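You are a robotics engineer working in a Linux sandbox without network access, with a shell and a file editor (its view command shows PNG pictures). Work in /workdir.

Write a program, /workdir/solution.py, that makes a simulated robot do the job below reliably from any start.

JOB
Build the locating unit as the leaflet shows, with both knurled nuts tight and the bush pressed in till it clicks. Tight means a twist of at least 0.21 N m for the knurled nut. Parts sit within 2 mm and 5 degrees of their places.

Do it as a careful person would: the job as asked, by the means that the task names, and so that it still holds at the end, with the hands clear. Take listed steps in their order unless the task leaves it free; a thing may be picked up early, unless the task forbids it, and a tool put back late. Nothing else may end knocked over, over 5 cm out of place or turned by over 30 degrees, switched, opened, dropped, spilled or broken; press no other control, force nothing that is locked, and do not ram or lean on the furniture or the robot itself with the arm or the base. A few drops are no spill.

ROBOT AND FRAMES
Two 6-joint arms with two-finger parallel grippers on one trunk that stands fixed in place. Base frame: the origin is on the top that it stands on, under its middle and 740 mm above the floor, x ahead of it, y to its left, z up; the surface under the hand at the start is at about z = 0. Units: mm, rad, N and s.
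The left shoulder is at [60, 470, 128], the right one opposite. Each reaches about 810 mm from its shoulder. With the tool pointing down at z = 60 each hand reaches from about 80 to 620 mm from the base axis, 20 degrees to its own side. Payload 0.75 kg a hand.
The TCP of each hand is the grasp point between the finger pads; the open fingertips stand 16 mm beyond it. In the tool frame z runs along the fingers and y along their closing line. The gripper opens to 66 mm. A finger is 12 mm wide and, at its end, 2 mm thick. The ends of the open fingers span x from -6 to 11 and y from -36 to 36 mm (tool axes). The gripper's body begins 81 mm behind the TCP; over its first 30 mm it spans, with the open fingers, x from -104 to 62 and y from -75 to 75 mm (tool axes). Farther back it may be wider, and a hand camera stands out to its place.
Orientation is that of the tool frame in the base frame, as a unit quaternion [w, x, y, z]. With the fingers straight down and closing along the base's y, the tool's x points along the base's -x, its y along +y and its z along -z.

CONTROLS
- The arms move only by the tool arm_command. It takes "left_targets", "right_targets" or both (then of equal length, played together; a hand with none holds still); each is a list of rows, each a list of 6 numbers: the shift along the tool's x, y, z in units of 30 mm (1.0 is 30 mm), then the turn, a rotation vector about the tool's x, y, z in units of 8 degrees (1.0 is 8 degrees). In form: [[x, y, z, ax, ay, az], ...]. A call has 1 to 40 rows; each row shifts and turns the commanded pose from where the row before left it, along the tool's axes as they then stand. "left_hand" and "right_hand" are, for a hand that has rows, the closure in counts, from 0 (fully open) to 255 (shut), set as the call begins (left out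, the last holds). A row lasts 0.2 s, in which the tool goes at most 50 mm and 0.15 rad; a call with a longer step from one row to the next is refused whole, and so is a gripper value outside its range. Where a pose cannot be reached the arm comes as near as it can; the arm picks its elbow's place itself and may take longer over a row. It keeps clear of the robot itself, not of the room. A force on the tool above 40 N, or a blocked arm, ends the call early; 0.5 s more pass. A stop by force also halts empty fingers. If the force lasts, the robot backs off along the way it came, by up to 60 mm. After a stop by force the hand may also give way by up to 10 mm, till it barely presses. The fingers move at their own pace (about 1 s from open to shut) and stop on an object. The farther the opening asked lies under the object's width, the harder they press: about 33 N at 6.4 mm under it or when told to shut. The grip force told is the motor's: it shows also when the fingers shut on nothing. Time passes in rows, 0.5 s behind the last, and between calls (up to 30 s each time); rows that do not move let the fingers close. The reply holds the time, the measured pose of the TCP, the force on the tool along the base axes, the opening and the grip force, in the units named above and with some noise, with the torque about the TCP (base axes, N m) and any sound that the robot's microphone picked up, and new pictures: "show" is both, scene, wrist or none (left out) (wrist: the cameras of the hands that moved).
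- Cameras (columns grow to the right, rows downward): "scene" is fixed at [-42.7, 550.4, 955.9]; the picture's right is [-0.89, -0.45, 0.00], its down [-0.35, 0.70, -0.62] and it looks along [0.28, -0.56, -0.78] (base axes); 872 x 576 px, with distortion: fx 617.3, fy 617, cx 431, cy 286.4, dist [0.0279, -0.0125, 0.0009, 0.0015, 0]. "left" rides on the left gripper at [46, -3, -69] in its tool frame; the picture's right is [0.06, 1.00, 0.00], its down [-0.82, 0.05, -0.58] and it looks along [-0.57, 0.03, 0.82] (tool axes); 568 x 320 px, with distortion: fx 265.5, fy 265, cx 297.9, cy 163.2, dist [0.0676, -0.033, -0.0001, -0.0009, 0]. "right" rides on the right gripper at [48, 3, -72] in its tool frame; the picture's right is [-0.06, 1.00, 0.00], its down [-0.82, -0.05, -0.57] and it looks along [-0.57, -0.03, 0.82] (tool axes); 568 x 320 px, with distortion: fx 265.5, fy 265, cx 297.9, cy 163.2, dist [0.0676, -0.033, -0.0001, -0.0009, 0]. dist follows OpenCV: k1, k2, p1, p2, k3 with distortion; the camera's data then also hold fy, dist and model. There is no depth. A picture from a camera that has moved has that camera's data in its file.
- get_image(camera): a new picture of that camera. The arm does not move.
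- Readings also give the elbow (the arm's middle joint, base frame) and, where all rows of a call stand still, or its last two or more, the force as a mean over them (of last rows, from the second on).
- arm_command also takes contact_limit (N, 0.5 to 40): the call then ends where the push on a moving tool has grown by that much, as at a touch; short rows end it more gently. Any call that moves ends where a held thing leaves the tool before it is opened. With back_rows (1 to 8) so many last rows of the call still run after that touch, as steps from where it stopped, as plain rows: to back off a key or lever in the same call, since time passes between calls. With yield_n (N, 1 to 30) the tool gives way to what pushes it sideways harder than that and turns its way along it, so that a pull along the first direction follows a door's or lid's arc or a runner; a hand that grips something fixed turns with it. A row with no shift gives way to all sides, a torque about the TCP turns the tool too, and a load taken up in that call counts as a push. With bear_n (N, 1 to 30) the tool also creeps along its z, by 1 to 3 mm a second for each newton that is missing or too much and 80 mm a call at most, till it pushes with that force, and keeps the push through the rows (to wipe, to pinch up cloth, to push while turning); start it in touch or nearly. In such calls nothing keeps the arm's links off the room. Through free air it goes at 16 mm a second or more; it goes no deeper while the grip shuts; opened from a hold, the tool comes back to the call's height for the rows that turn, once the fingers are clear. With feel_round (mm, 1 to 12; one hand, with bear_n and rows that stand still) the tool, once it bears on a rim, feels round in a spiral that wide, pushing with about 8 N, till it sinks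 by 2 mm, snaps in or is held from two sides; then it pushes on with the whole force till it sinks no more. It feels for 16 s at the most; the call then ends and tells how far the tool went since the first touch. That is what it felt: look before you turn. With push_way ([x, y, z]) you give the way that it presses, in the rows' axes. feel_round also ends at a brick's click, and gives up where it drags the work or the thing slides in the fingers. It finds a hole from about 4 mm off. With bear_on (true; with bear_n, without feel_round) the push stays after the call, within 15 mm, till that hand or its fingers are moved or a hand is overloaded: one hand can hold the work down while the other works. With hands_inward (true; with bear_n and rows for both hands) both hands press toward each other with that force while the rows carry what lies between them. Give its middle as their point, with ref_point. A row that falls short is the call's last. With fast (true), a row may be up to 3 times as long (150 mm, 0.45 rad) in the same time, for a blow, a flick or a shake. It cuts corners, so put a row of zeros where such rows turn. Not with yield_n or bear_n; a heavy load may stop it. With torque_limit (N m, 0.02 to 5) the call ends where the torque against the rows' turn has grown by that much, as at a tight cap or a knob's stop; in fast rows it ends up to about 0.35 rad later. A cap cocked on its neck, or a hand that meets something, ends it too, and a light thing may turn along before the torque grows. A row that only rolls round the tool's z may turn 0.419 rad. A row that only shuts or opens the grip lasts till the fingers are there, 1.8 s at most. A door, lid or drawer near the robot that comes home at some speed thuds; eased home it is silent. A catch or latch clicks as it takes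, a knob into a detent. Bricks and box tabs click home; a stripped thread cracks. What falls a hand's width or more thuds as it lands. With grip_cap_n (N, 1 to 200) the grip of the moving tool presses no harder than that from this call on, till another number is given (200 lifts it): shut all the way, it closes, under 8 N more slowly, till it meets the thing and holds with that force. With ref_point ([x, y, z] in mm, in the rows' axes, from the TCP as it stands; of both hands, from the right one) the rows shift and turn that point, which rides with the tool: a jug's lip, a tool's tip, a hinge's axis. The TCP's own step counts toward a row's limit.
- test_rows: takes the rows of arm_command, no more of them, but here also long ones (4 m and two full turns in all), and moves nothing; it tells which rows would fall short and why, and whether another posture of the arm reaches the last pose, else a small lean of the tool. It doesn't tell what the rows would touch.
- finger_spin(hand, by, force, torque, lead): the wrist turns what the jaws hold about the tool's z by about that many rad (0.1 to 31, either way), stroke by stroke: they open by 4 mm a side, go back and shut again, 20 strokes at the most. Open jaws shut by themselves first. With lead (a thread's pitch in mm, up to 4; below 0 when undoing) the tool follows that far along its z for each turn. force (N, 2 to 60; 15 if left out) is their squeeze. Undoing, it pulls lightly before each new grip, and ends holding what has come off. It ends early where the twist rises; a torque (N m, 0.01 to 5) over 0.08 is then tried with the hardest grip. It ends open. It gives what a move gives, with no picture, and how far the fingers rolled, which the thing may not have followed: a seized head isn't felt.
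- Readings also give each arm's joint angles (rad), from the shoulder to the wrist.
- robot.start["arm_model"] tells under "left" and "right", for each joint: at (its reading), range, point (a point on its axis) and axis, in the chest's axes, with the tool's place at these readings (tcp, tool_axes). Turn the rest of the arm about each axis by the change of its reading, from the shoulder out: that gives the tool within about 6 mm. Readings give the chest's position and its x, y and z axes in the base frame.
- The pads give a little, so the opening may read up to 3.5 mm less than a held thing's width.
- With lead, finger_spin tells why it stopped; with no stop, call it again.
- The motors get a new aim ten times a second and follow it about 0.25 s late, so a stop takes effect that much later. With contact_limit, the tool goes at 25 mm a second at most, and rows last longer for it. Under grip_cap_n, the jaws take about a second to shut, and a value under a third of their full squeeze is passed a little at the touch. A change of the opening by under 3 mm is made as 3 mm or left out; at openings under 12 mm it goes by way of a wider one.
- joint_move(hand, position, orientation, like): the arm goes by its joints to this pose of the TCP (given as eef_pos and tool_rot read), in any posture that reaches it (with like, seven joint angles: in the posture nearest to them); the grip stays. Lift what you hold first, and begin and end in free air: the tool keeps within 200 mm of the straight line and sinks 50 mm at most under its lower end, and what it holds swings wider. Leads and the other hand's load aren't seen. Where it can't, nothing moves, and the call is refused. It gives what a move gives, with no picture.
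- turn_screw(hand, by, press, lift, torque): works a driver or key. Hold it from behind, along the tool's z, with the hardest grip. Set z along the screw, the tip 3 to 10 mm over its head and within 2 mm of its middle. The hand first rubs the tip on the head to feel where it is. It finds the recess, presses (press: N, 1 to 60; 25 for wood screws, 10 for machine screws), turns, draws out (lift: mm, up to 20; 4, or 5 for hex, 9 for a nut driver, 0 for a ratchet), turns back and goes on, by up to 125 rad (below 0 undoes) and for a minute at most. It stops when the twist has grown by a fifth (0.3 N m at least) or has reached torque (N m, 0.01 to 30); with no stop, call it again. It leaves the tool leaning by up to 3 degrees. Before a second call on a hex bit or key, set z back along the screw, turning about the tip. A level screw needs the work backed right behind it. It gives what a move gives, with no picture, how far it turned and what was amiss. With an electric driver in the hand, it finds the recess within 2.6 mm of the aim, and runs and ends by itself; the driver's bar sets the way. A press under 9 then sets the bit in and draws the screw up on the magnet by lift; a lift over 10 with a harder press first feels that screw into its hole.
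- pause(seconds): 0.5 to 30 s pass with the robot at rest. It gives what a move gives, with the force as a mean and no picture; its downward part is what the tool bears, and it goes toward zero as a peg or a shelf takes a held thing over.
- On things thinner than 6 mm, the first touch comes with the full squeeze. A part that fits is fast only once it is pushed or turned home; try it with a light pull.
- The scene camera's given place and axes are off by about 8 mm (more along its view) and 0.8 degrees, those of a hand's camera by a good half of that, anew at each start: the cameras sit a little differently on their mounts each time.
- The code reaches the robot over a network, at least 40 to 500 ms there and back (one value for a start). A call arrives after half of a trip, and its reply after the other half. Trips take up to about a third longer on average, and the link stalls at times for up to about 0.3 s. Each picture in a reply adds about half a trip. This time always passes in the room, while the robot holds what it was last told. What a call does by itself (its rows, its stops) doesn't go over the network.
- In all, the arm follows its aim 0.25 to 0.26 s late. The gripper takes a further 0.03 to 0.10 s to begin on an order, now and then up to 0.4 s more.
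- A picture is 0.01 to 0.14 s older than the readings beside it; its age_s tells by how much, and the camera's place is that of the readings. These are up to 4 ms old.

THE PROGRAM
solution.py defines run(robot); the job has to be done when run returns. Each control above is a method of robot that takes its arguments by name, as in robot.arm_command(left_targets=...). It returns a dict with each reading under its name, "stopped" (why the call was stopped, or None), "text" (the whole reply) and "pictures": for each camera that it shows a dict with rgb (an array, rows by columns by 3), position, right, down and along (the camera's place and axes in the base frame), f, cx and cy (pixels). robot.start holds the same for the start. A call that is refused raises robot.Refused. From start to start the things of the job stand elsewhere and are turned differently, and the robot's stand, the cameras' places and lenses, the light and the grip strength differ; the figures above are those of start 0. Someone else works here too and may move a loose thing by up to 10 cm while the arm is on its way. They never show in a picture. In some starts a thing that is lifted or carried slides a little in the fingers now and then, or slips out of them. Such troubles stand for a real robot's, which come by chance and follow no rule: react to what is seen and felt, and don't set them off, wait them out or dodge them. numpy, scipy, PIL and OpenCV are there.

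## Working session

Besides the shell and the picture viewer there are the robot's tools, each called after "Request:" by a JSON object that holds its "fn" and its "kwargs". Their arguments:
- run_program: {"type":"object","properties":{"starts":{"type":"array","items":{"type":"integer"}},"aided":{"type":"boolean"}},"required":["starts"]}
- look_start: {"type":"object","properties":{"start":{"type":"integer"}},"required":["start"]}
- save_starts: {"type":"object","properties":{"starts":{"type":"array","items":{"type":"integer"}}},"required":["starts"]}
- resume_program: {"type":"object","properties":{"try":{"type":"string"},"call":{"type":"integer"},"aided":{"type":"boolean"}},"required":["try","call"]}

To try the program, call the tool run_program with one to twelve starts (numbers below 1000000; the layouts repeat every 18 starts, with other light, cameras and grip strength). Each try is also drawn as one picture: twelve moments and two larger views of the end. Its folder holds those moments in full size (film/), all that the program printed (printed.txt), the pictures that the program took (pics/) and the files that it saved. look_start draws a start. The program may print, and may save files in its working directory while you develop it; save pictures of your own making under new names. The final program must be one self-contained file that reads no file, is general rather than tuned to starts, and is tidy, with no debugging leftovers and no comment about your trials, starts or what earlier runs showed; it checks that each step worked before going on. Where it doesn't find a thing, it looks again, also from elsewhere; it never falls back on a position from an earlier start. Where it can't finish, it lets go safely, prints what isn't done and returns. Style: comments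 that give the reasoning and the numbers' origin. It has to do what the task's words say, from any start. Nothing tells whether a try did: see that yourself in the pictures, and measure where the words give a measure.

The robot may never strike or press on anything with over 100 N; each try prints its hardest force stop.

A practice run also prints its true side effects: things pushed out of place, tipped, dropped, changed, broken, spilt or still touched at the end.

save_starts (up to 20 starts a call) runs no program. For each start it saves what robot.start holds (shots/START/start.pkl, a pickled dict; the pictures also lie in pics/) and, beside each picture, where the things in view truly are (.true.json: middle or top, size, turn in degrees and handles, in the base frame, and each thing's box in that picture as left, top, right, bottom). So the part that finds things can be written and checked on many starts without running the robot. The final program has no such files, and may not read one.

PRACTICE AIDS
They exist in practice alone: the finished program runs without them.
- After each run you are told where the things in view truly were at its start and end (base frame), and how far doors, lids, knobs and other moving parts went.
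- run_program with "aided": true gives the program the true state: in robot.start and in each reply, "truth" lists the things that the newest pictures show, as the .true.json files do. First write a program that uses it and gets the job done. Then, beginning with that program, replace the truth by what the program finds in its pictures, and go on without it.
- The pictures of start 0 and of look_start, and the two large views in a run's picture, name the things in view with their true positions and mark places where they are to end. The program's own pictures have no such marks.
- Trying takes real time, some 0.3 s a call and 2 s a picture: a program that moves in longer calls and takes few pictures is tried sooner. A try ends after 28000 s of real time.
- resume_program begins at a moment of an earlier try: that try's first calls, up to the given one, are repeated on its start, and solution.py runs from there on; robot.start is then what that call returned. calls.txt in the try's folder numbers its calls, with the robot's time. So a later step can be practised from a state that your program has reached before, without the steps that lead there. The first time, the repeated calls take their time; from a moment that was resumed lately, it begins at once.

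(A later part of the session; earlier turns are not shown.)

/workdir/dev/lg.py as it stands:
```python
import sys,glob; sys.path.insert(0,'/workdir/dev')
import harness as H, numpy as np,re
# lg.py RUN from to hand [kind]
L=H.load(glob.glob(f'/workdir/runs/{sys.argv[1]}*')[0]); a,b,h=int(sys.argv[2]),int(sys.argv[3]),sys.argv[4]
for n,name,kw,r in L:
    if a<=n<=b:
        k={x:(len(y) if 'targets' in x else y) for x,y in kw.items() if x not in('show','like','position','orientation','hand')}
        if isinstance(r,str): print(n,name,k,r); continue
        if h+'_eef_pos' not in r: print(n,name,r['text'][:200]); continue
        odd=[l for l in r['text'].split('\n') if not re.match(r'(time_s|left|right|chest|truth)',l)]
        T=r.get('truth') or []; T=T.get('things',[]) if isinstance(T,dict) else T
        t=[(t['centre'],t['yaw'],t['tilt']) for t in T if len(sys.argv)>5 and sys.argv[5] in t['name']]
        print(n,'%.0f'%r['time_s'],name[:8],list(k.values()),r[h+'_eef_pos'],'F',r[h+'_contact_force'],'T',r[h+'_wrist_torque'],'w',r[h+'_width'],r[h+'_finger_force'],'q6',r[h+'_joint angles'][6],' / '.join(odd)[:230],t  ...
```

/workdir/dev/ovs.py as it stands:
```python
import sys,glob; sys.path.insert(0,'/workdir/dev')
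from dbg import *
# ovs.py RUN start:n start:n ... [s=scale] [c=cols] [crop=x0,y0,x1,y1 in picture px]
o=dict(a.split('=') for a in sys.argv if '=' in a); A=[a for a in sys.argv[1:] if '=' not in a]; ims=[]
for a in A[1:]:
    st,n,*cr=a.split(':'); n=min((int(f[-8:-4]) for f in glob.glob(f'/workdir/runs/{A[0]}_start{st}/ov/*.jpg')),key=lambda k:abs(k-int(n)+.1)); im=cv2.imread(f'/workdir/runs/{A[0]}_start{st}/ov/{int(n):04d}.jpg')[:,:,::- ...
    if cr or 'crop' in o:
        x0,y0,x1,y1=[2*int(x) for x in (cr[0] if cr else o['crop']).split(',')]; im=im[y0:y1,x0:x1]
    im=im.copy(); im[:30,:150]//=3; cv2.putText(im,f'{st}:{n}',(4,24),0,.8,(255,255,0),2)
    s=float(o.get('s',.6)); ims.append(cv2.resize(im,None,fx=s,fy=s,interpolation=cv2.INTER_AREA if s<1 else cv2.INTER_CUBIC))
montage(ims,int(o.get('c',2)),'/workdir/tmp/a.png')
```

Request:
{"fn": "run_program", "kwargs": {"starts": [51,58,59,60,61,62,63,64,65,66,67,68], "aided": true}}

```text
start 51: the program ran to its end; ended at 1305 s after 440 calls; force stops 0; side effects: none; picture: runs/022_start51/film.png
truly, at the start (base frame, mm): riser block middle [219.0, 96.0, 15.0], turned -165.0 degrees; blue shim middle [496.0, 458.0, 23.0], turned -82.0 degrees; red shim middle [347.0, 437.0, 22.0], turned -82.0 degrees; pin retainer middle [234.0, 250.0, 7.0], turned -77.0 degrees; dowel middle [387.0, -145.0, 38.0], turned 80.0 degrees; thick washer middle [355.0, -327.0, 36.0], turned 80.0 degrees; dowel middle [376.0, -204.0, 38.0], turned 80.0 degrees; thick washer middle [281.0, -315.0, 36.0], turned 80.0 degrees; rest ring middle [622.0, -138.0, 6.0], turned 96.0 degrees; bullet nose pin middle [166.0, -9.0, 37.0], turned -4.0 degrees; knurled nut middle [314.0, -122.0, 32.0], turned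 80.0 degrees; knurled nut middle [303.0, -187.0, 32.0], turned 80.0 degrees; pin bush middle [292.0, -251.0, 31.0], turned 80.0 degrees; parts board middle [333.0, -222.0, 19.0], turned -100.0 degrees; leaflet middle [538.0, 154.0, 133.0], turned -88.0 degrees; green shim middle [421.0, 448.0, 22.0], turned -82.0 degrees
truly, at the end (base frame, mm): riser block middle [340.0, 50.0, 39.0], turned 90.0 degrees; blue shim middle [340.0, 50.0, 57.0], turned 90.0 degrees; red shim middle [340.0, 50.0, 60.0], turned -90.0 degrees; pin retainer middle [340.0, 50.0, 69.0], turned -90.0 degrees; dowel middle [340.0, 24.0, 37.0], turned -56.0 degrees; thick washer middle [340.0, 99.0, 78.0], turned -82.0 degrees; dowel middle [340.0, 76.0, 37.0], turned 124.0 degrees; thick washer middle [340.0, 3.0, 78.0], turned -149.0 degrees; rest ring middle [340.0, 50.0, 86.0], turned 174.0 degrees; bullet nose pin middle [340.0, 49.0, 102.0], turned 16.0 degrees; knurled nut middle [340.0, 2.0, 90.0], turned -66.0 degrees; knurled nut middle [340.0, 98.0, 90.0], turned -24.0 degrees; green shim middle [421.0, 448.0, 22.0], turned -82.0 degrees; shim rest middle [421.0, 448.0, 10.0], turned -82.0 degrees
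[61] prepared at 296 s []
[167] retainer: it is not where it was
[437] ALL DONE at 1295 s
[440] cpu 60 s

start 58: the program ran to its end; ended at 1477 s after 448 calls; force stops 0; side effects: none; picture: runs/022_start58/film.png
truly, at the start (base frame, mm): riser block middle [125.0, 180.0, 15.0], turned -95.0 degrees; blue shim middle [405.0, 439.0, 23.0], turned -90.0 degrees; red shim middle [255.0, 439.0, 22.0], turned -90.0 degrees; pin retainer middle [356.0, 267.0, 7.0], turned -46.0 degrees; dowel middle [250.0, -156.0, 38.0], turned 99.0 degrees; thick washer middle [279.0, -338.0, 36.0], turned 99.0 degrees; dowel middle [259.0, -215.0, 38.0], turned 99.0 degrees; thick washer middle [205.0, -350.0, 36.0], turned 99.0 degrees; rest ring middle [128.0, 25.0, 6.0], turned 78.0 degrees; bullet nose pin middle [310.0, -58.0, 37.0], turned -101.0 degrees; knurled nut middle [174.0, -158.0, 32.0], turned 99.0 degrees; knurled nut middle [185.0, -222.0, 32.0], turned 99.0 degrees; pin bush middle [195.0, -286.0, 31.0], turned 99.0 degrees; parts board middle [224.0, -246.0, 19.0], turned -81.0 degrees; leaflet middle [544.0, 98.0, 133.0], turned -92.0 degrees; green shim middle [330.0, 439.0, 22.0], turned -90.0 degrees
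truly, at the end (base frame, mm): riser block middle [240.0, 50.0, 39.0], turned -90.0 degrees; blue shim middle [240.0, 50.0, 57.0], turned -90.0 degrees; red shim middle [240.0, 50.0, 60.0], turned -90.0 degrees; pin retainer middle [241.0, 50.0, 69.0], turned -90.0 degrees; dowel middle [240.0, 76.0, 37.0], turned -28.0 degrees; thick washer middle [240.0, 2.0, 78.0], turned 135.0 degrees; thick washer middle [240.0, 98.0, 78.0], turned -19.0 degrees; rest ring middle [241.0, 50.0, 86.0], turned 106.0 degrees; bullet nose pin middle [241.0, 50.0, 102.0], turned 119.0 degrees; knurled nut middle [240.0, 2.0, 90.0], turned -47.0 degrees; knurled nut middle [240.0, 98.0, 90.0], turned -143.0 degrees; pin bush middle [241.0, 50.0, 72.0], turned -2.0 degrees; green shim middle [330.0, 439.0, 22.0], turned -90.0 degrees; shim rest middle [330.0, 439.0, 10.0], turned -90.0 degrees
[60] prepared at 329 s []
[445] ALL DONE at 1464 s
[448] cpu 63 s

start 59: the program ran to its end; ended at 1321 s after 485 calls; force stops 0; side effects: none; picture: runs/022_start59/film.png
truly, at the start (base frame, mm): riser block middle [422.0, 148.0, 15.0], turned -103.0 degrees; blue shim middle [427.0, 370.0, 23.0], turned -113.0 degrees; red shim middle [289.0, 429.0, 22.0], turned -113.0 degrees; pin retainer middle [191.0, 259.0, 7.0], turned -164.0 degrees; dowel middle [327.0, -129.0, 38.0], turned 95.0 degrees; thick washer middle [342.0, -314.0, 36.0], turned 95.0 degrees; dowel middle [332.0, -189.0, 38.0], turned 95.0 degrees; thick washer middle [267.0, -320.0, 36.0], turned 95.0 degrees; rest ring middle [149.0, 171.0, 6.0], turned 74.0 degrees; bullet nose pin middle [205.0, -178.0, 37.0], turned 104.0 degrees; knurled nut middle [252.0, -125.0, 32.0], turned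 95.0 degrees; knurled nut middle [257.0, -190.0, 32.0], turned 95.0 degrees; pin bush middle [262.0, -255.0, 31.0], turned 95.0 degrees; parts board middle [294.0, -217.0, 19.0], turned -85.0 degrees; leaflet middle [573.0, 28.0, 133.0], turned -90.0 degrees; green shim middle [358.0, 399.0, 22.0], turned -113.0 degrees
truly, at the end (base frame, mm): riser block middle [290.0, 100.0, 39.0], turned -90.0 degrees; blue shim middle [290.0, 100.0, 57.0], turned 90.0 degrees; red shim middle [290.0, 100.0, 60.0], turned 90.0 degrees; pin retainer middle [290.0, 100.0, 69.0], turned 90.0 degrees; dowel middle [290.0, 126.0, 37.0], turned 135.0 degrees; thick washer middle [290.0, 148.0, 78.0], turned -46.0 degrees; dowel middle [290.0, 74.0, 37.0], turned -44.0 degrees; thick washer middle [290.0, 52.0, 78.0], turned -57.0 degrees; rest ring middle [290.0, 100.0, 86.0], turned 75.0 degrees; bullet nose pin middle [290.0, 100.0, 102.0], turned 94.0 degrees; knurled nut middle [290.0, 148.0, 90.0], turned -39.0 degrees; knurled nut middle [290.0, 52.0, 90.0], turned -21.0 degrees; pin bush middle [290.0, 100.0, 72.0], turned -66.0 degrees; green shim middle [358.0, 399.0, 22.0], turned -113.0 degrees; shim rest middle [358.0, 399.0, 10.0], turned -113.0 degrees
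[55] prepared at 264 s []
[482] ALL DONE at 1310 s
[485] cpu 60 s

start 60: the program ran to its end; ended at 1263 s after 412 calls; force stops 0; side effects: none; picture: runs/022_start60/film.png
truly, at the start (base frame, mm): riser block middle [414.0, 297.0, 15.0], turned 159.0 degrees; blue shim middle [528.0, 430.0, 23.0], turned -92.0 degrees; red shim middle [378.0, 436.0, 22.0], turned -92.0 degrees; pin retainer middle [188.0, -77.0, 7.0], turned 117.0 degrees; dowel middle [394.0, -111.0, 38.0], turned 93.0 degrees; thick washer middle [403.0, -295.0, 36.0], turned 93.0 degrees; dowel middle [397.0, -170.0, 38.0], turned 93.0 degrees; thick washer middle [328.0, -299.0, 36.0], turned 93.0 degrees; rest ring middle [171.0, -211.0, 6.0], turned -179.0 degrees; bullet nose pin middle [470.0, -101.0, 37.0], turned -72.0 degrees; knurled nut middle [319.0, -104.0, 32.0], turned 93.0 degrees; knurled nut middle [322.0, -169.0, 32.0], turned 93.0 degrees; pin bush middle [325.0, -234.0, 31.0], turned 93.0 degrees; parts board middle [358.0, -197.0, 19.0], turned -87.0 degrees; leaflet middle [632.0, 3.0, 133.0], turned -86.0 degrees; green shim middle [453.0, 433.0, 22.0], turned -92.0 degrees
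truly, at the end (base frame, mm): riser block middle [340.0, 50.0, 39.0], turned 90.0 degrees; blue shim middle [340.0, 50.0, 57.0], turned 90.0 degrees; red shim middle [340.0, 50.0, 60.0], turned 90.0 degrees; pin retainer middle [340.0, 50.0, 69.0], turned 90.0 degrees; dowel middle [340.0, 24.0, 37.0], turned -48.0 degrees; thick washer middle [340.0, 98.0, 78.0], turned -36.0 degrees; thick washer middle [340.0, 2.0, 78.0], turned -18.0 degrees; bullet nose pin middle [340.0, 50.0, 102.0], turned -52.0 degrees; knurled nut middle [340.0, 98.0, 90.0], turned -33.0 degrees; knurled nut middle [340.0, 2.0, 90.0], turned -51.0 degrees; pin bush middle [340.0, 50.0, 72.0], turned -37.0 degrees; green shim middle [453.0, 433.0, 22.0], turned -92.0 degrees; shim rest middle [453.0, 433.0, 10.0], turned -92.0 degrees
[61] prepared at 299 s []
[409] ALL DONE at 1252 s
[412] cpu 61 s

start 61: the program ran to its end; ended at 1253 s after 441 calls; force stops 0; side effects: none; picture: runs/022_start61/film.png
truly, at the start (base frame, mm): riser block middle [225.0, 150.0, 15.0], turned 11.0 degrees; blue shim middle [347.0, 271.0, 23.0], turned -97.0 degrees; red shim middle [198.0, 288.0, 22.0], turned -97.0 degrees; pin retainer middle [448.0, 136.0, 7.0], turned -116.0 degrees; dowel middle [491.0, -212.0, 38.0], turned 89.0 degrees; thick washer middle [487.0, -397.0, 36.0], turned 89.0 degrees; dowel middle [489.0, -272.0, 38.0], turned 89.0 degrees; thick washer middle [412.0, -396.0, 36.0], turned 89.0 degrees; rest ring middle [120.0, 10.0, 6.0], turned 57.0 degrees; bullet nose pin middle [405.0, -117.0, 37.0], turned 10.0 degrees; knurled nut middle [416.0, -201.0, 32.0], turned 89.0 degrees; knurled nut middle [415.0, -266.0, 32.0], turned 89.0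 degrees; pin bush middle [413.0, -331.0, 31.0], turned 89.0 degrees; parts board middle [449.0, -296.0, 19.0], turned -91.0 degrees; green shim middle [272.0, 280.0, 22.0], turned -97.0 degrees; shim rest middle [272.0, 280.0, 10.0], turned -97.0 degrees
truly, at the end (base frame, mm): riser block middle [340.0, -50.0, 39.0], turned 90.0 degrees; blue shim middle [340.0, -50.0, 57.0], turned 90.0 degrees; red shim middle [340.0, -50.0, 60.0], turned 90.0 degrees; pin retainer middle [341.0, -50.0, 69.0], turned 90.0 degrees; dowel middle [340.0, -76.0, 37.0], turned -18.0 degrees; thick washer middle [340.0, -98.0, 78.0], turned 124.0 degrees; dowel middle [340.0, -24.0, 37.0], turned 137.0 degrees; thick washer middle [340.0, -2.0, 78.0], turned 2.0 degrees; rest ring middle [341.0, -50.0, 86.0], turned -33.0 degrees; bullet nose pin middle [341.0, -50.0, 102.0], turned 50.0 degrees; knurled nut middle [340.0, -2.0, 90.0], turned -39.0 degrees; knurled nut middle [340.0, -98.0, 90.0], turned -39.0 degrees; green shim middle [272.0, 280.0, 22.0], turned -97.0 degrees; shim rest middle [272.0, 280.0, 10.0], turned -97.0 degrees
[53] prepared at 255 s []
[351] bush: the right arm was stopped: stopped in row 3 (right hand): the held thing left the tool; the commanded pose is now the measured one
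[356] bush: it has not gone down
[363] bush: the right arm was stopped: stopped in row 3 (right hand): the held thing left the tool; the commanded pose is now the measured one
[368] bush: it has not gone down
[438] ALL DONE at 1242 s
[441] cpu 55 s

start 62: the program ran to its end; ended at 1235 s after 429 calls; force stops 0; side effects: none; picture: runs/022_start62/film.png
truly, at the start (base frame, mm): riser block middle [182.0, -8.0, 15.0], turned -15.0 degrees; blue shim middle [332.0, 285.0, 23.0], turned -113.0 degrees; red shim middle [194.0, 343.0, 22.0], turned -113.0 degrees; pin retainer middle [222.0, 119.0, 7.0], turned -165.0 degrees; dowel middle [416.0, -291.0, 38.0], turned 82.0 degrees; thick washer middle [391.0, -474.0, 36.0], turned 82.0 degrees; dowel middle [408.0, -350.0, 38.0], turned 82.0 degrees; thick washer middle [317.0, -464.0, 36.0], turned 82.0 degrees; rest ring middle [220.0, -120.0, 6.0], turned -2.0 degrees; bullet nose pin middle [495.0, -288.0, 37.0], turned -62.0 degrees; knurled nut middle [343.0, -270.0, 32.0], turned 82.0 degrees; knurled nut middle [334.0, -335.0, 32.0], turned 82.0 degrees; pin bush middle [325.0, -399.0, 31.0], turned 82.0 degrees; parts board middle [365.0, -369.0, 19.0], turned -98.0 degrees; green shim middle [263.0, 314.0, 22.0], turned -113.0 degrees; shim rest middle [263.0, 314.0, 10.0], turned -113.0 degrees
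truly, at the end (base frame, mm): riser block middle [340.0, -50.0, 39.0], turned 90.0 degrees; blue shim middle [340.0, -50.0, 57.0], turned 89.0 degrees; red shim middle [340.0, -50.0, 60.0], turned 89.0 degrees; pin retainer middle [340.0, -50.0, 69.0], turned -91.0 degrees; dowel middle [340.0, -24.0, 37.0], turned 131.0 degrees; dowel middle [340.0, -76.0, 37.0], turned -18.0 degrees; rest ring middle [340.0, -50.0, 86.0], turned -12.0 degrees; parts board middle [365.0, -369.0, 19.0], turned -98.0 degrees; green shim middle [263.0, 314.0, 22.0], turned -113.0 degrees; shim rest middle [263.0, 314.0, 10.0], turned -113.0 degrees
[71] prepared at 361 s []
[229] nut: it is not where it was
[426] ALL DONE at 1225 s
[429] cpu 59 s

start 63: the program ran to its end; ended at 1205 s after 457 calls; force stops 0; side effects: none; picture: runs/022_start63/film.png
truly, at the start (base frame, mm): riser block middle [50.0, 217.0, 15.0], turned 48.0 degrees; blue shim middle [371.0, 452.0, 23.0], turned -113.0 degrees; red shim middle [233.0, 511.0, 22.0], turned -113.0 degrees; pin retainer middle [234.0, 309.0, 7.0], turned 128.0 degrees; dowel middle [263.0, -80.0, 38.0], turned 94.0 degrees; thick washer middle [275.0, -264.0, 36.0], turned 94.0 degrees; dowel middle [267.0, -140.0, 38.0], turned 94.0 degrees; thick washer middle [200.0, -269.0, 36.0], turned 94.0 degrees; rest ring middle [362.0, -294.0, 6.0], turned -65.0 degrees; bullet nose pin middle [9.0, -85.0, 37.0], turned -129.0 degrees; knurled nut middle [188.0, -75.0, 32.0], turned 94.0 degrees; knurled nut middle [192.0, -140.0, 32.0], turned 94.0 degrees; pin bush middle [196.0, -204.0, 31.0], turned 94.0 degrees; leaflet middle [485.0, 57.0, 133.0], turned -86.0 degrees; parts board middle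 [229.0, -167.0, 19.0], turned -86.0 degrees; green shim middle [302.0, 482.0, 22.0], turned -113.0 degrees
truly, at the end (base frame, mm): riser block middle [190.0, 100.0, 39.0], turned 90.0 degrees; blue shim middle [190.0, 100.0, 57.0], turned 90.0 degrees; red shim middle [190.0, 100.0, 60.0], turned 90.0 degrees; pin retainer middle [190.0, 99.0, 69.0], turned 90.0 degrees; thick washer middle [190.0, 52.0, 78.0], turned 25.0 degrees; dowel middle [190.0, 74.0, 37.0], turned -35.0 degrees; thick washer middle [190.0, 148.0, 78.0], turned -46.0 degrees; rest ring middle [190.0, 100.0, 86.0], turned -157.0 degrees; bullet nose pin middle [190.0, 100.0, 102.0], turned -129.0 degrees; knurled nut middle [190.0, 52.0, 90.0], turned -82.0 degrees; knurled nut middle [190.0, 148.0, 90.0], turned -71.0 degrees; pin bush middle [190.0, 99.0, 72.0], turned -26.0 degrees; green shim middle [302.0, 482.0, 22.0], turned -113.0 degrees; shim rest middle [302.0, 482.0, 10.0], turned -113.0 degrees; calculator middle [520.0, 570.0, 10.0], turned -78.0 degrees; dust mask middle [510.0, -770.0, 32.0], turned -75.0 degrees
[52] prepared at 248 s []
[454] ALL DONE at 1195 s
[457] cpu 60 s

start 64: the program ran to its end; ended at 1158 s after 424 calls; force stops 0; side effects: none; picture: runs/022_start64/film.png
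truly, at the start (base frame, mm): riser block middle [130.0, 194.0, 15.0], turned 124.0 degrees; blue shim middle [417.0, 475.0, 23.0], turned -64.0 degrees; red shim middle [282.0, 408.0, 22.0], turned -64.0 degrees; pin retainer middle [282.0, 242.0, 7.0], turned -34.0 degrees; dowel middle [247.0, -136.0, 38.0], turned 81.0 degrees; thick washer middle [216.0, -318.0, 36.0], turned 81.0 degrees; dowel middle [237.0, -195.0, 38.0], turned 81.0 degrees; thick washer middle [142.0, -306.0, 36.0], turned 81.0 degrees; rest ring middle [-3.0, 117.0, 6.0], turned 91.0 degrees; bullet nose pin middle [413.0, -307.0, 37.0], turned -23.0 degrees; knurled nut middle [175.0, -114.0, 32.0], turned 81.0 degrees; knurled nut middle [164.0, -178.0, 32.0], turned 81.0 degrees; pin bush middle [153.0, -242.0, 31.0], turned 81.0 degrees; leaflet middle [553.0, -46.0, 133.0], turned -93.0 degrees; parts board middle [193.0, -213.0, 19.0], turned -99.0 degrees; green shim middle [350.0, 441.0, 22.0], turned -64.0 degrees
truly, at the end (base frame, mm): riser block middle [240.0, 50.0, 39.0], turned -90.0 degrees; blue shim middle [240.0, 50.0, 57.0], turned -90.0 degrees; red shim middle [240.0, 50.0, 60.0], turned -90.0 degrees; pin retainer middle [240.0, 50.0, 69.0], turned -90.0 degrees; thick washer middle [240.0, 98.0, 78.0], turned -66.0 degrees; thick washer middle [240.0, 2.0, 78.0], turned 86.0 degrees; rest ring middle [241.0, 51.0, 86.0], turned 169.0 degrees; bullet nose pin middle [241.0, 50.0, 102.0], turned -154.0 degrees; knurled nut middle [240.0, 2.0, 90.0], turned -78.0 degrees; knurled nut middle [240.0, 98.0, 90.0], turned -121.0 degrees; green shim middle [350.0, 441.0, 22.0], turned -64.0 degrees; shim rest middle [350.0, 441.0, 10.0], turned -64.0 degrees
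[59] prepared at 294 s []
[421] ALL DONE at 1148 s
[424] cpu 69 s

start 65: the program ran to its end; ended at 1312 s after 506 calls; force stops 0; side effects: none; picture: runs/022_start65/film.png
truly, at the start (base frame, mm): riser block middle [265.0, 218.0, 15.0], turned -26.0 degrees; blue shim middle [354.0, 456.0, 23.0], turned -76.0 degrees; red shim middle [208.0, 420.0, 22.0], turned -76.0 degrees; pin retainer middle [139.0, 59.0, 7.0], turned 136.0 degrees; dowel middle [392.0, -183.0, 38.0], turned 87.0 degrees; thick washer middle [381.0, -367.0, 36.0], turned 87.0 degrees; dowel middle [389.0, -243.0, 38.0], turned 87.0 degrees; thick washer middle [306.0, -363.0, 36.0], turned 87.0 degrees; rest ring middle [418.0, 105.0, 6.0], turned -122.0 degrees; bullet nose pin middle [162.0, -271.0, 37.0], turned -118.0 degrees; knurled nut middle [318.0, -168.0, 32.0], turned 87.0 degrees; knurled nut middle [314.0, -233.0, 32.0], turned 87.0 degrees; pin bush middle [310.0, -298.0, 31.0], turned 87.0 degrees; parts board middle [347.0, -265.0, 19.0], turned -93.0 degrees; leaflet middle [591.0, 37.0, 133.0], turned -88.0 degrees
truly, at the end (base frame, mm): riser block middle [290.0, 50.0, 39.0], turned -90.0 degrees; blue shim middle [290.0, 50.0, 57.0], turned -90.0 degrees; red shim middle [290.0, 50.0, 60.0], turned 90.0 degrees; pin retainer middle [290.0, 49.0, 69.0], turned 90.0 degrees; dowel middle [290.0, 24.0, 37.0], turned 124.0 degrees; thick washer middle [290.0, 2.0, 78.0], turned 134.0 degrees; dowel middle [290.0, 76.0, 37.0], turned -34.0 degrees; thick washer middle [290.0, 98.0, 78.0], turned -45.0 degrees; rest ring middle [290.0, 49.0, 86.0], turned -135.0 degrees; bullet nose pin middle [290.0, 49.0, 102.0], turned 92.0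 degrees; knurled nut middle [290.0, 98.0, 90.0], turned 123.0 degrees; knurled nut middle [290.0, 2.0, 90.0], turned -43.0 degrees; pin bush middle [290.0, 49.0, 72.0], turned -45.0 degrees; green shim middle [281.0, 438.0, 22.0], turned -76.0 degrees; shim rest middle [281.0, 438.0, 10.0], turned -76.0 degrees; parts board middle [347.0, -265.0, 19.0], turned -93.0 degrees
[57] prepared at 290 s []
[503] ALL DONE at 1301 s
[506] cpu 59 s

start 66: the program ran to its end; ended at 1221 s after 431 calls; force stops 0; side effects: none; picture: runs/022_start66/film.png
truly, at the start (base frame, mm): riser block middle [151.0, 67.0, 15.0], turned 171.0 degrees; blue shim middle [460.0, 380.0, 23.0], turned -105.0 degrees; red shim middle [316.0, 420.0, 22.0], turned -105.0 degrees; pin retainer middle [105.0, 252.0, 7.0], turned 36.0 degrees; dowel middle [309.0, -153.0, 38.0], turned 110.0 degrees; thick washer middle [372.0, -327.0, 36.0], turned 110.0 degrees; dowel middle [330.0, -209.0, 38.0], turned 110.0 degrees; thick washer middle [301.0, -352.0, 36.0], turned 110.0 degrees; rest ring middle [431.0, -23.0, 6.0], turned -112.0 degrees; bullet nose pin middle [507.0, -243.0, 37.0], turned 125.0 degrees; knurled nut middle [235.0, -169.0, 32.0], turned 110.0 degrees; knurled nut middle [257.0, -230.0, 32.0], turned 110.0 degrees; pin bush middle [279.0, -291.0, 31.0], turned 110.0 degrees; parts board middle [300.0, -246.0, 19.0], turned -70.0 degrees; leaflet middle [602.0, 79.0, 133.0], turned -96.0 degrees; green shim middle [388.0, 400.0, 22.0], turned -105.0 degrees
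truly, at the end (base frame, mm): riser block middle [340.0, 50.0, 39.0], turned 90.0 degrees; blue shim middle [340.0, 50.0, 57.0], turned 90.0 degrees; red shim middle [340.0, 50.0, 60.0], turned 90.0 degrees; pin retainer middle [341.0, 50.0, 69.0], turned -90.0 degrees; thick washer middle [340.0, 98.0, 78.0], turned -21.0 degrees; dowel middle [340.0, 24.0, 37.0], turned -11.0 degrees; thick washer middle [340.0, 2.0, 78.0], turned 135.0 degrees; rest ring middle [341.0, 50.0, 86.0], turned -74.0 degrees; bullet nose pin middle [341.0, 50.0, 102.0], turned 155.0 degrees; knurled nut middle [340.0, 98.0, 90.0], turned -12.0 degrees; knurled nut middle [340.0, 2.0, 90.0], turned -42.0 degrees; shim rest middle [388.0, 400.0, 10.0], turned -105.0 degrees
[51] prepared at 241 s []
[95] riser: it is not where it was
[428] ALL DONE at 1210 s
[431] cpu 56 s

start 67: the program ran to its end; ended at 1136 s after 413 calls; force stops 0; side effects: none; picture: runs/022_start67/film.png
truly, at the start (base frame, mm): riser block middle [254.0, -111.0, 15.0], turned -71.0 degrees; blue shim middle [313.0, 308.0, 23.0], turned -84.0 degrees; pin retainer middle [418.0, 113.0, 7.0], turned 113.0 degrees; dowel middle [425.0, -243.0, 38.0], turned 90.0 degrees; thick washer middle [426.0, -428.0, 36.0], turned 90.0 degrees; dowel middle [425.0, -303.0, 38.0], turned 90.0 degrees; thick washer middle [351.0, -428.0, 36.0], turned 90.0 degrees; rest ring middle [548.0, -342.0, 6.0], turned 135.0 degrees; bullet nose pin middle [171.0, -232.0, 37.0], turned -140.0 degrees; knurled nut middle [350.0, -233.0, 32.0], turned 90.0 degrees; knurled nut middle [350.0, -298.0, 32.0], turned 90.0 degrees; pin bush middle [351.0, -363.0, 31.0], turned 90.0 degrees; parts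 board middle [385.0, -328.0, 19.0], turned -90.0 degrees; shim rest middle [239.0, 300.0, 10.0], turned -84.0 degrees
truly, at the end (base frame, mm): riser block middle [340.0, -50.0, 39.0], turned -90.0 degrees; blue shim middle [340.0, -50.0, 57.0], turned 90.0 degrees; red shim middle [340.0, -50.0, 60.0], turned 90.0 degrees; pin retainer middle [340.0, -49.0, 69.0], turned 90.0 degrees; dowel middle [340.0, -24.0, 37.0], turned 139.0 degrees; thick washer middle [340.0, -98.0, 78.0], turned 126.0 degrees; dowel middle [340.0, -76.0, 37.0], turned -10.0 degrees; thick washer middle [340.0, -2.0, 78.0], turned 135.0 degrees; rest ring middle [340.0, -49.0, 86.0], turned -175.0 degrees; bullet nose pin middle [340.0, -49.0, 102.0], turned -142.0 degrees; knurled nut middle [340.0, -2.0, 90.0], turned -45.0 degrees; knurled nut middle [340.0, -98.0, 90.0], turned -41.0 degrees; parts board middle [385.0, -328.0, 19.0], turned -89.0 degrees; green shim middle [239.0, 300.0, 22.0], turned -84.0 degrees; shim rest middle [239.0, 300.0, 10.0], turned -84.0 degrees
[55] prepared at 258 s []
[410] ALL DONE at 1126 s
[413] cpu 54 s

start 68: the program ran to its end; ended at 1911 s after 489 calls; force stops 0; side effects: none; picture: runs/022_start68/film.png
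truly, at the start (base frame, mm): riser block middle [303.0, 258.0, 15.0], turned -172.0 degrees; blue shim middle [374.0, 411.0, 23.0], turned -118.0 degrees; red shim middle [241.0, 481.0, 22.0], turned -118.0 degrees; pin retainer middle [377.0, 27.0, 7.0], turned 73.0 degrees; dowel middle [378.0, -157.0, 38.0], turned 86.0 degrees; thick washer middle [364.0, -342.0, 36.0], turned 86.0 degrees; dowel middle [373.0, -217.0, 38.0], turned 86.0 degrees; thick washer middle [289.0, -336.0, 36.0], turned 86.0 degrees; rest ring middle [125.0, -186.0, 6.0], turned -59.0 degrees; bullet nose pin middle [175.0, -72.0, 37.0], turned -133.0 degrees; knurled nut middle [304.0, -142.0, 32.0], turned 86.0 degrees; knurled nut middle [299.0, -207.0, 32.0], turned 86.0 degrees; pin bush middle [294.0, -271.0, 31.0], turned 86.0 degrees; parts board middle [331.0, -239.0, 19.0], turned -94.0 degrees; leaflet middle [533.0, 68.0, 133.0], turned -91.0 degrees; green shim middle [307.0, 446.0, 22.0], turned -118.0 degrees
truly, at the end (base frame, mm): riser block middle [241.0, 50.0, 39.0], turned 90.0 degrees; blue shim middle [240.0, 50.0, 57.0], turned 90.0 degrees; red shim middle [240.0, 50.0, 60.0], turned 90.0 degrees; pin retainer middle [240.0, 50.0, 69.0], turned 90.0 degrees; thick washer middle [240.0, 98.0, 78.0], turned -33.0 degrees; thick washer middle [240.0, 2.0, 78.0], turned 124.0 degrees; rest ring middle [125.0, -186.0, 6.0], turned -59.0 degrees; bullet nose pin middle [175.0, -72.0, 37.0], turned -133.0 degrees; knurled nut middle [240.0, 98.0, 90.0], turned 128.0 degrees; knurled nut middle [240.0, 2.0, 90.0], turned -31.0 degrees; pin bush middle [358.0, 185.0, 13.0], turned -139.0 degrees; green shim middle [307.0, 446.0, 22.0], turned -118.0 degrees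; shim rest middle [307.0, 446.0, 10.0], turned -118.0 degrees; calculator middle [570.0, 520.0, 10.0], turned -78.0 degrees
[52] prepared at 262 s []
[349] bush: the right arm was stopped: stopped in row 24 (right hand): the held thing left the tool; the commanded pose is now the measured one
[354] bush: it has not gone down
[358] bush: it is not where it was
[485] STOPPED a bush was not found
[489] cpu 284 s
```

```bash
cd /workdir; export OMP_NUM_THREADS=1 OPENBLAS_NUM_THREADS=1; export PYTHONPATH=$PYTHONPATH:/workdir/dev; awk -F'[ \\[]' '$2>=335' runs/022_start68/verbose.txt | cut -c1-190 | head -70; echo; awk -F'[ \\[]' '$2>=335 && $2<=400' runs/022_start61/verbose.txt | cut -c1-190; python dev/lg.py 022_start68 345 362 right bush | sed 's/ T \[.*\] w/ w/' | cut -c1-260
```

```text
[335 986s]     twist 0.33 q6 0.315 w 28.3
[336 987s]     twist 0.34 q6 0.361 w 28.3
[337 988s]     twist 0.34 q6 0.411 w 28.3
[338 990s]     twist 0.39 q6 0.457 w 28.3
[338 990s]     spun: twist 0.39 q6 0.46 w 28.3 rise 0.00
[340 993s]     seated at [-0.86 -0.06  1.23] [-0.7  1.4 -0. ]
[340 993s]    TRUTH nut ([240.0, 2.0, 90.0], -31.0, 0, [80.0, 100.0]) seat [246.9   1.8  79.2]
[340 993s] == checkpoint bush
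[340 993s]   bush: right arm, lean -5, cost 1.9, shift 0.0 
[349 1019s]    !! arm_command stopped in row 24 (right hand): the held thing left the tool; the commanded pose is now the measured one stopped in row 24 (right hand): the held thing left the
[349 1019s] bush: the right arm was stopped: stopped in row 24 (right hand): the held thing left the tool; the commanded pose is now the measured one
[353 1031s]     seated at [-0.26  3.66 12.17] [ 36.1 -27.2   1.6]
[354 1036s]     seated at [-0.79  0.5   6.62] [ -4.  -22.9  -0.4]
[354 1036s] bush: it has not gone down
[356 1040s]   bush: left arm, lean -25, cost 3.4, shift 0.0 
[358 1054s] bush: it is not where it was
[359 1060s]     found bush [284.  22.  23.] up -1.0 aslant False q 0.72 r 0.74 c 0.47 seen 0.46 d 232
[361 1073s]   bush: left arm, lean -45, cost 13.3, shift 0.0 by way of the top
[393 1249s]     found bush [560. 530.   0.] up 0.2 aslant False q 0.68 r 0.69 c 1.00 seen 1.00 d 315
[394 1255s]     missed bush [560. 530.   0.] q 0.22 seen 1.00 credit 0
[432 1519s]     found bush [363. 187.  -0.] up 0.2 aslant False q 0.74 r 0.69 c 0.86 seen 1.00 d 317
[433 1529s]     missed bush [363. 187.  -0.] q 0.71 seen 1.00 credit 0
[485 1894s] STOPPED a bush was not found
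[489 1910s] cpu 284 s

[335 976s]     twist 0.18 q6 -2.524 w 29.0
[336 977s]     twist 0.16 q6 -2.471 w 28.8
[337 978s]     twist 0.05 q6 -2.418 w 28.6
[338 980s]     twist 0.19 q6 -2.374 w 28.3
[339 981s]     twist 0.26 q6 -2.325 w 28.1
[339 981s]     spun: twist 0.26 q6 -2.32 w 28.1 rise 0.00
[341 985s]     seated at [-0.25 -0.16  1.14] [ 1.2  0.5 -0. ]
[341 985s]    TRUTH nut ([340.0, -98.0, 90.0], -39.0, 0, [80.0, 100.0]) seat [344.  -95.   79.6]
[341 985s] == checkpoint bush
[341 985s]   bush: right arm, lean 0, cost 0.8, shift 0.0 
[351 1016s]    !! arm_command stopped in row 3 (right hand): the held thing left the tool; the commanded pose is now the measured one stopped in row 3 (right hand): the held thing left the t
[351 1016s] bush: the right arm was stopped: stopped in row 3 (right hand): the held thing left the tool; the commanded pose is now the measured one
[355 1024s]     seated at [ 0.5  -2.67  9.91] [-32.6  -6.8   1.3]
[356 1030s]     seated at [-4.44 -1.71 11.11] [-32.7  13.    4.6]
[356 1030s] bush: it has not gone down
[356 1030s]   bush: right arm, lean 0, cost 4.6, shift 0.0 
[363 1052s]    !! arm_command stopped in row 3 (right hand): the held thing left the tool; the commanded pose is now the measured one stopped in row 3 (right hand): the held thing left the t
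[363 1052s] bush: the right arm was stopped: stopped in row 3 (right hand): the held thing left the tool; the commanded pose is now the measured one
[367 1062s]     seated at [ 2.14 -1.59 12.1 ] [-16.7 -33.8   1.9]
[368 1068s]     seated at [ 3.07 -0.43 11.37] [-15.3 -33.4  -2.4]
[368 1068s] bush: it has not gone down
[368 1068s]   bush: right arm, lean 5, cost 3.2, shift 0.0 
[379 1105s]     over the seat, off by [ 0.17 -1.46  1.22] mm [ 0.18 -0.12 -0.  ] deg [0. 0.]
[380 1108s]     over the seat, off by [0.22 1.31 0.16] mm [-0.08  0.21 -0.1 ] deg [0. 0.]
[381 1112s]     over the seat, off by [ 0.3  -0.69 -0.62] mm [ 0.02 -0.17  0.12] deg [0. 0.]
[382 1114s]     lowered to 71.0, lag 0.14, off [-0.12  0.72] [4.1, 4.1, 5.5]
[383 1117s]     wiggled anyway, lag -1.18
[384 1118s]     lowered to 68.0, lag -1.18, off [-0.11  0.62] [-0.5, -0.8, 2.7]
[385 1119s]     end: part at [-0.17  0.56  3.98  0.    0.   -0.  ]
[387 1123s]     seated at [0.06 0.18 2.87] [-0.1 -2.2 -0. ]
[390 1132s]     press 0 [-0.38 -0.86  1.49] [2.9, 4.3, 11.6] 
[391 1133s]     press 3 [-0.37 -0.86  1.51] [4.2, 3.9, 14.8] 
[392 1135s]     press 6 [-0.27 -0.86  1.42] [4.7, 6.0, 17.9] 
[393 1136s]     press 9 [-0.15 -0.85  1.46] [1.4, 1.8, 20.1] 
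[394 1138s]     press 12 [-0.14 -0.95  1.49] [2.8, 2.8, 22.5] 
[395 1140s]     press 15 [-0.22 -1.04  1.55] [2.1, 3.3, 23.3] 
[396 1141s]     press 18 [-0.22 -1.04  1.55] [-1.0, 0.2, 27.4] 
[397 1143s]     press 21 [-0.21 -1.04  1.46] [0.6, 0.5, 31.1] 
[398 1144s]    !! arm_command None heard: snap
[398 1144s]     press 24 [-0.39 -1.43  1.02] [0.1, 0.5, 33.5] snap
[400 1149s]    TRUTH bush ([341.0, -50.0, 72.0], -4.0, 0, [63.0, 80.0]) seat [344.3 -47.2  62.6]
[400 1149s] == checkpoint ring
[400 1149s]   ring: right arm, lean -20, cost 3.5, shift 0.0 
345 1007 arm_comm [1, 255] [296.2, -277.4, 52.1] F [0.6, -1.1, 5.9] w 26.3 31.2 q6 -0.023  [([294.0, -272.0, 31.0], 85.0, 0)]
346 1008 arm_comm [1] [296.2, -277.4, 52.1] F [0.2, -1.0, 5.4] w 26.3 30.7 q6 -0.023  [([294.0, -272.0, 31.0], 86.0, 0)]
347 1011 arm_comm [10] [298.8, -275.6, 76.8] F [1.5, 2.1, -6.9] w 26.3 30.6 q6 -0.024  [([297.0, -271.0, 56.0], 85.0, 0)]
348 1013 arm_comm [5] [298.9, -276.6, 97.2] F [-1.1, -0.4, -7.4] w 26.3 31.3 q6 -0.031  [([297.0, -272.0, 76.0], 85.0, 0)]
349 1019 arm_comm [25] [250.5, 32.4, 141.0] F [5.7, 12.3, 4.5] w 0.0 23.8 q6 2.733 stopped in row 24 (right hand): the held thing left the tool; the commanded pose is now the measured one [([278.0, 23.0, 33.0], -158.0, 180)]
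350 1020 arm_comm [1, 217] [250.0, 31.6, 141.0] F [-2.8, -5.3, -3.1] w 10.1 0.2 q6 2.733  [([278.0, 23.0, 33.0], -158.0, 180)]
351 1023 arm_comm [9] [249.9, 32.5, 172.2] F [-9.3, -20.7, -7.7] w 10.1 0.1 q6 2.738  [([278.0, 23.0, 33.0], -158.0, 180)]
352 1024 joint_mo [] [250.3, 32.6, 168.2] F [0.1, -0.2, 3.8] w 10.1 0.0 q6 2.738  [([278.0, 23.0, 33.0], -158.0, 180)]
353 1031 arm_comm [34, 2] [268.1, 13.8, 154.2] F [11.4, 19.9, 4.0] w 65.5 0.0 q6 -1.227  [([278.0, 23.0, 33.0], -158.0, 180)]
354 1036 arm_comm [16, 2] [226.9, 11.3, 148.1] F [5.2, 15.8, 2.1] w 65.5 0.1 q6 0.426  [([278.0, 23.0, 33.0], -158.0, 180)]
355 1038 arm_comm [1, 2] [226.7, 11.1, 148.3] F [4.0, 14.0, 1.4] w 65.5 0.0 q6 0.426  [([278.0, 23.0, 33.0], -158.0, 180)]
356 1040 arm_comm [8] [225.3, 11.7, 182.6] F [0.2, -0.7, -7.3] w 65.5 0.1 q6 0.414  [([278.0, 23.0, 33.0], -158.0, 180)]
357 1048 arm_comm [31] [264.1, -573.9, 326.5] F [8.6, -3.3, 6.6] w 65.5 0.2 q6 -0.017  [([278.0, 23.0, 33.0], -158.0, 180)]
358 1054 arm_comm [30, 86] [262.9, -573.2, 325.8] F [6.9, -3.4, 4.2] w 65.5 0.1 q6 -0.017  [([278.0, 23.0, 33.0], -158.0, 180)]
359 1060 arm_comm [23, 2] [262.2, -573.1, 325.7] F [4.4, -2.9, 2.4] w 65.5 0.0 q6 -0.017  [([278.0, 23.0, 33.0], -158.0, 180)]
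360 1067 arm_comm [14, 2] [261.7, -572.9, 325.8] F [3.3, -1.6, 1.4] w 65.5 0.1 q6 -0.017  [([278.0, 23.0, 33.0], -158.0, 180)]
361 1073 arm_comm [25, 2] [261.6, -572.9, 326.0] F [2.0, -0.7, 1.7] w 65.5 0.0 q6 -0.017  [([278.0, 23.0, 33.0], -158.0, 180)]
362 1084 arm_comm [23, 107] [261.2, -572.7, 326.3] F [2.0, -0.3, 0.6] w 65.5 0.0 q6 -0.019  [([278.0, 23.0, 33.0], -158.0, 180)]
```

```bash
cd /workdir && export OMP_NUM_THREADS=1 OPENBLAS_NUM_THREADS=1; export PYTHONPATH=$PYTHONPATH:/workdir/dev; python dev/lg.py 022_start68 362 378 left bush | sed 's/ T \[.*\] w/ w/' | cut -c1-200; python dev/lg.py 022_start61 346 364 right bush | sed 's/ T \[.*\] w/ w/;s/stopped in row/STOP/' | cut -c1-250;  python dev/ovs.py 022 68:353 68:354 68:359 68:363 68:370 68:375 68:376 68:377 68:432 68:433 s=0.55 c=2
```

```text
362 1084 arm_comm [23, 107] [290.1, 26.8, 132.4] F [-18.6, 19.8, -4.0] w 38.4 0.0 q6 1.176  [([278.0, 23.0, 33.0], -158.0, 180)]
363 1087 arm_comm [13] [292.3, 29.5, 82.6] F [-0.2, -0.4, 3.3] w 38.4 0.0 q6 1.087  [([278.0, 23.0, 33.0], -158.0, 180)]
364 1091 arm_comm [14] [289.8, 26.6, 50.4] F [2.1, -2.2, 4.9] w 38.4 0.0 q6 1.04  [([278.0, 23.0, 33.0], -158.0, 180)]
365 1092 arm_comm [4] [289.5, 27.0, 42.2] F [3.5, -5.3, 3.2] w 38.4 0.2 q6 1.026  [([278.0, 23.0, 33.0], -158.0, 180)]
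366 1094 arm_comm [1, 255] [289.6, 27.1, 41.7] F [-1.4, -0.4, 5.7] w 20.4 31.0 q6 1.021  [([277.0, 23.0, 33.0], -158.0, 180)]
367 1095 arm_comm [1] [289.6, 27.1, 41.7] F [-1.4, 0.9, 4.9] w 20.4 31.1 q6 1.021  [([277.0, 23.0, 33.0], -158.0, 180)]
368 1097 arm_comm [10] [291.8, 28.2, 64.8] F [-2.2, 2.1, -8.1] w 20.4 30.4 q6 1.065  [([279.0, 24.0, 56.0], -158.0, 179)]
369 1099 arm_comm [5] [291.6, 28.3, 84.6] F [-1.5, 0.6, -8.3] w 20.4 30.7 q6 1.094  [([279.0, 24.0, 76.0], -158.0, 179)]
370 1108 arm_comm [36] [356.4, 195.2, 54.5] F [3.3, -0.8, 5.0] w 20.4 31.2 q6 -2.229  [([357.0, 186.0, 44.0], -145.0, 81)]
371 1110 arm_comm [10] [356.9, 195.4, 34.0] F [3.8, -0.2, 5.5] w 20.4 30.8 q6 -2.32  [([357.0, 186.0, 23.0], -145.0, 81)]
372 1112 arm_comm [6] [356.9, 194.8, 23.5] F [2.1, 0.6, 6.0] w 20.4 30.9 q6 -2.365  [([357.0, 185.0, 13.0], -144.0, 81)]
373 1114 arm_comm [1, 122] [356.3, 195.1, 22.7] F [2.9, 0.0, 4.5] w 34.4 0.1 q6 -2.368  [([358.0, 185.0, 13.0], -139.0, 76)]
374 1116 arm_comm [8] [354.6, 196.0, 58.4] F [-1.2, 0.1, -8.6] w 34.4 0.1 q6 -2.197  [([358.0, 185.0, 13.0], -139.0, 76)]
375 1121 arm_comm [20, 2] [346.3, 222.9, 160.0] F [-0.2, 0.9, -8.4] w 65.5 0.1 q6 0.044  [([358.0, 185.0, 13.0], -139.0, 76)]
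376 1126 arm_comm [8, 2] [234.3, 169.7, 160.5] F [7.6, -12.4, 2.3] w 65.5 0.1 q6 0.047  [([358.0, 185.0, 13.0], -139.0, 76)]
377 1133 arm_comm [11, 2] [283.4, 338.3, 160.1] F [10.0, -7.3, 4.2] w 65.5 0.1 q6 0.045  [([358.0, 185.0, 13.0], -139.0, 76)]
378 1141 arm_comm [19, 2] [388.5, 66.0, 161.8] F [-15.3, 18.4, -8.4] w 65.5 0.1 q6 0.051  [([358.0, 185.0, 13.0], -139.0, 76)]
346 1005 arm_comm [1, 255] [414.4, -331.7, 48.8] F [3.8, 2.9, 8.0] w 26.5 33.2 q6 0.065  [([413.0, -329.0, 31.0], 90.0, 0)]
347 1006 arm_comm [1] [414.4, -331.7, 48.8] F [3.6, 2.6, 9.3] w 26.5 32.9 q6 0.065  [([413.0, -329.0, 31.0], 90.0, 0)]
348 1008 arm_comm [10] [415.6, -330.6, 76.8] F [-1.6, -0.9, -8.4] w 26.5 33.1 q6 0.066  [([414.0, -328.0, 59.0], 89.0, 0)]
349 1010 arm_comm [5] [415.8, -330.8, 96.8] F [-0.9, 0.0, -8.0] w 26.5 33.3 q6 0.066  [([414.0, -328.0, 79.0], 89.0, 0)]
350 1014 arm_comm [15] [347.0, -53.2, 137.0] F [-9.8, -16.3, -5.2] w 26.0 33.3 q6 -0.565  [([344.0, -50.0, 114.0], 165.0, 4)]
351 1016 arm_comm [11] [348.8, -54.3, 128.8] F [-3.3, -5.2, -2.6] w 0.0 20.9 q6 -0.572 STOP 3 (right hand): the held thing left the tool; the commanded pose is now the measured one [([339.0, -51.0, 80.0], 146.0, 36)]
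352 1018 arm_comm [1, 217] [348.8, -54.3, 128.8] F [3.2, 4.6, 1.7] w 9.9 0.1 q6 -0.572  [([339.0, -51.0, 80.0], 146.0, 36)]
353 1021 arm_comm [9] [348.2, -54.7, 160.8] F [-11.8, -18.0, -6.9] w 9.9 0.2 q6 -0.572  [([339.0, -51.0, 80.0], 146.0, 36)]
354 1022 joint_mo [] [348.2, -54.5, 157.7] F [-0.1, -0.2, 2.6] w 9.9 0.1 q6 -0.572  [([339.0, -51.0, 80.0], 146.0, 36)]
355 1024 arm_comm [8, 2] [362.0, -88.4, 163.1] F [13.0, 15.2, 4.1] w 65.5 0.1 q6 -1.223  [([339.0, -51.0, 80.0], 146.0, 36)]
356 1030 arm_comm [23, 2] [307.8, -53.8, 167.0] F [3.4, 4.5, -2.4] w 65.5 0.1 q6 1.281  [([339.0, -51.0, 80.0], 146.0, 36)]
357 1039 arm_comm [28, 86] [330.0, -52.9, 188.8] F [-4.4, -15.4, -5.4] w 43.5 0.1 q6 -1.751  [([339.0, -51.0, 80.0], 146.0, 36)]
358 1042 arm_comm [13] [331.4, -52.8, 139.4] F [1.0, 3.0, 4.5] w 43.5 0.1 q6 -1.641  [([339.0, -51.0, 80.0], 146.0, 36)]
359 1046 arm_comm [14] [331.6, -52.2, 108.4] F [0.1, 3.6, 5.4] w 43.5 0.1 q6 -1.573  [([339.0, -51.0, 80.0], 146.0, 36)]
360 1048 arm_comm [4] [330.8, -53.8, 99.6] F [0.3, 2.9, 6.0] w 43.5 0.0 q6 -1.553  [([339.0, -51.0, 80.0], 146.0, 36)]
361 1049 arm_comm [1, 255] [330.7, -53.7, 99.3] F [-1.9, 1.6, 5.8] w 26.6 32.7 q6 -1.55  [([339.0, -51.0, 80.0], 147.0, 36)]
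362 1050 arm_comm [1] [330.7, -53.7, 99.2] F [-1.5, 1.4, 5.2] w 26.5 32.5 q6 -1.55  [([339.0, -51.0, 80.0], 147.0, 36)]
363 1052 arm_comm [10] [329.5, -51.6, 104.6] F [1.5, 6.2, 1.9] w 7.1 33.3 q6 -1.569 STOP 3 (right hand): the held thing left the tool; the commanded pose is now the measured one [([338.0, -55.0, 85.0], 148.0, 42)]
364 1053 arm_comm [1, 189] [329.5, -51.7, 104.4] F [2.1, 4.9, 1.2] w 17.1 0.1 q6 -1.569  [([340.0, -52.0, 80.0], 162.0, 37)]
```

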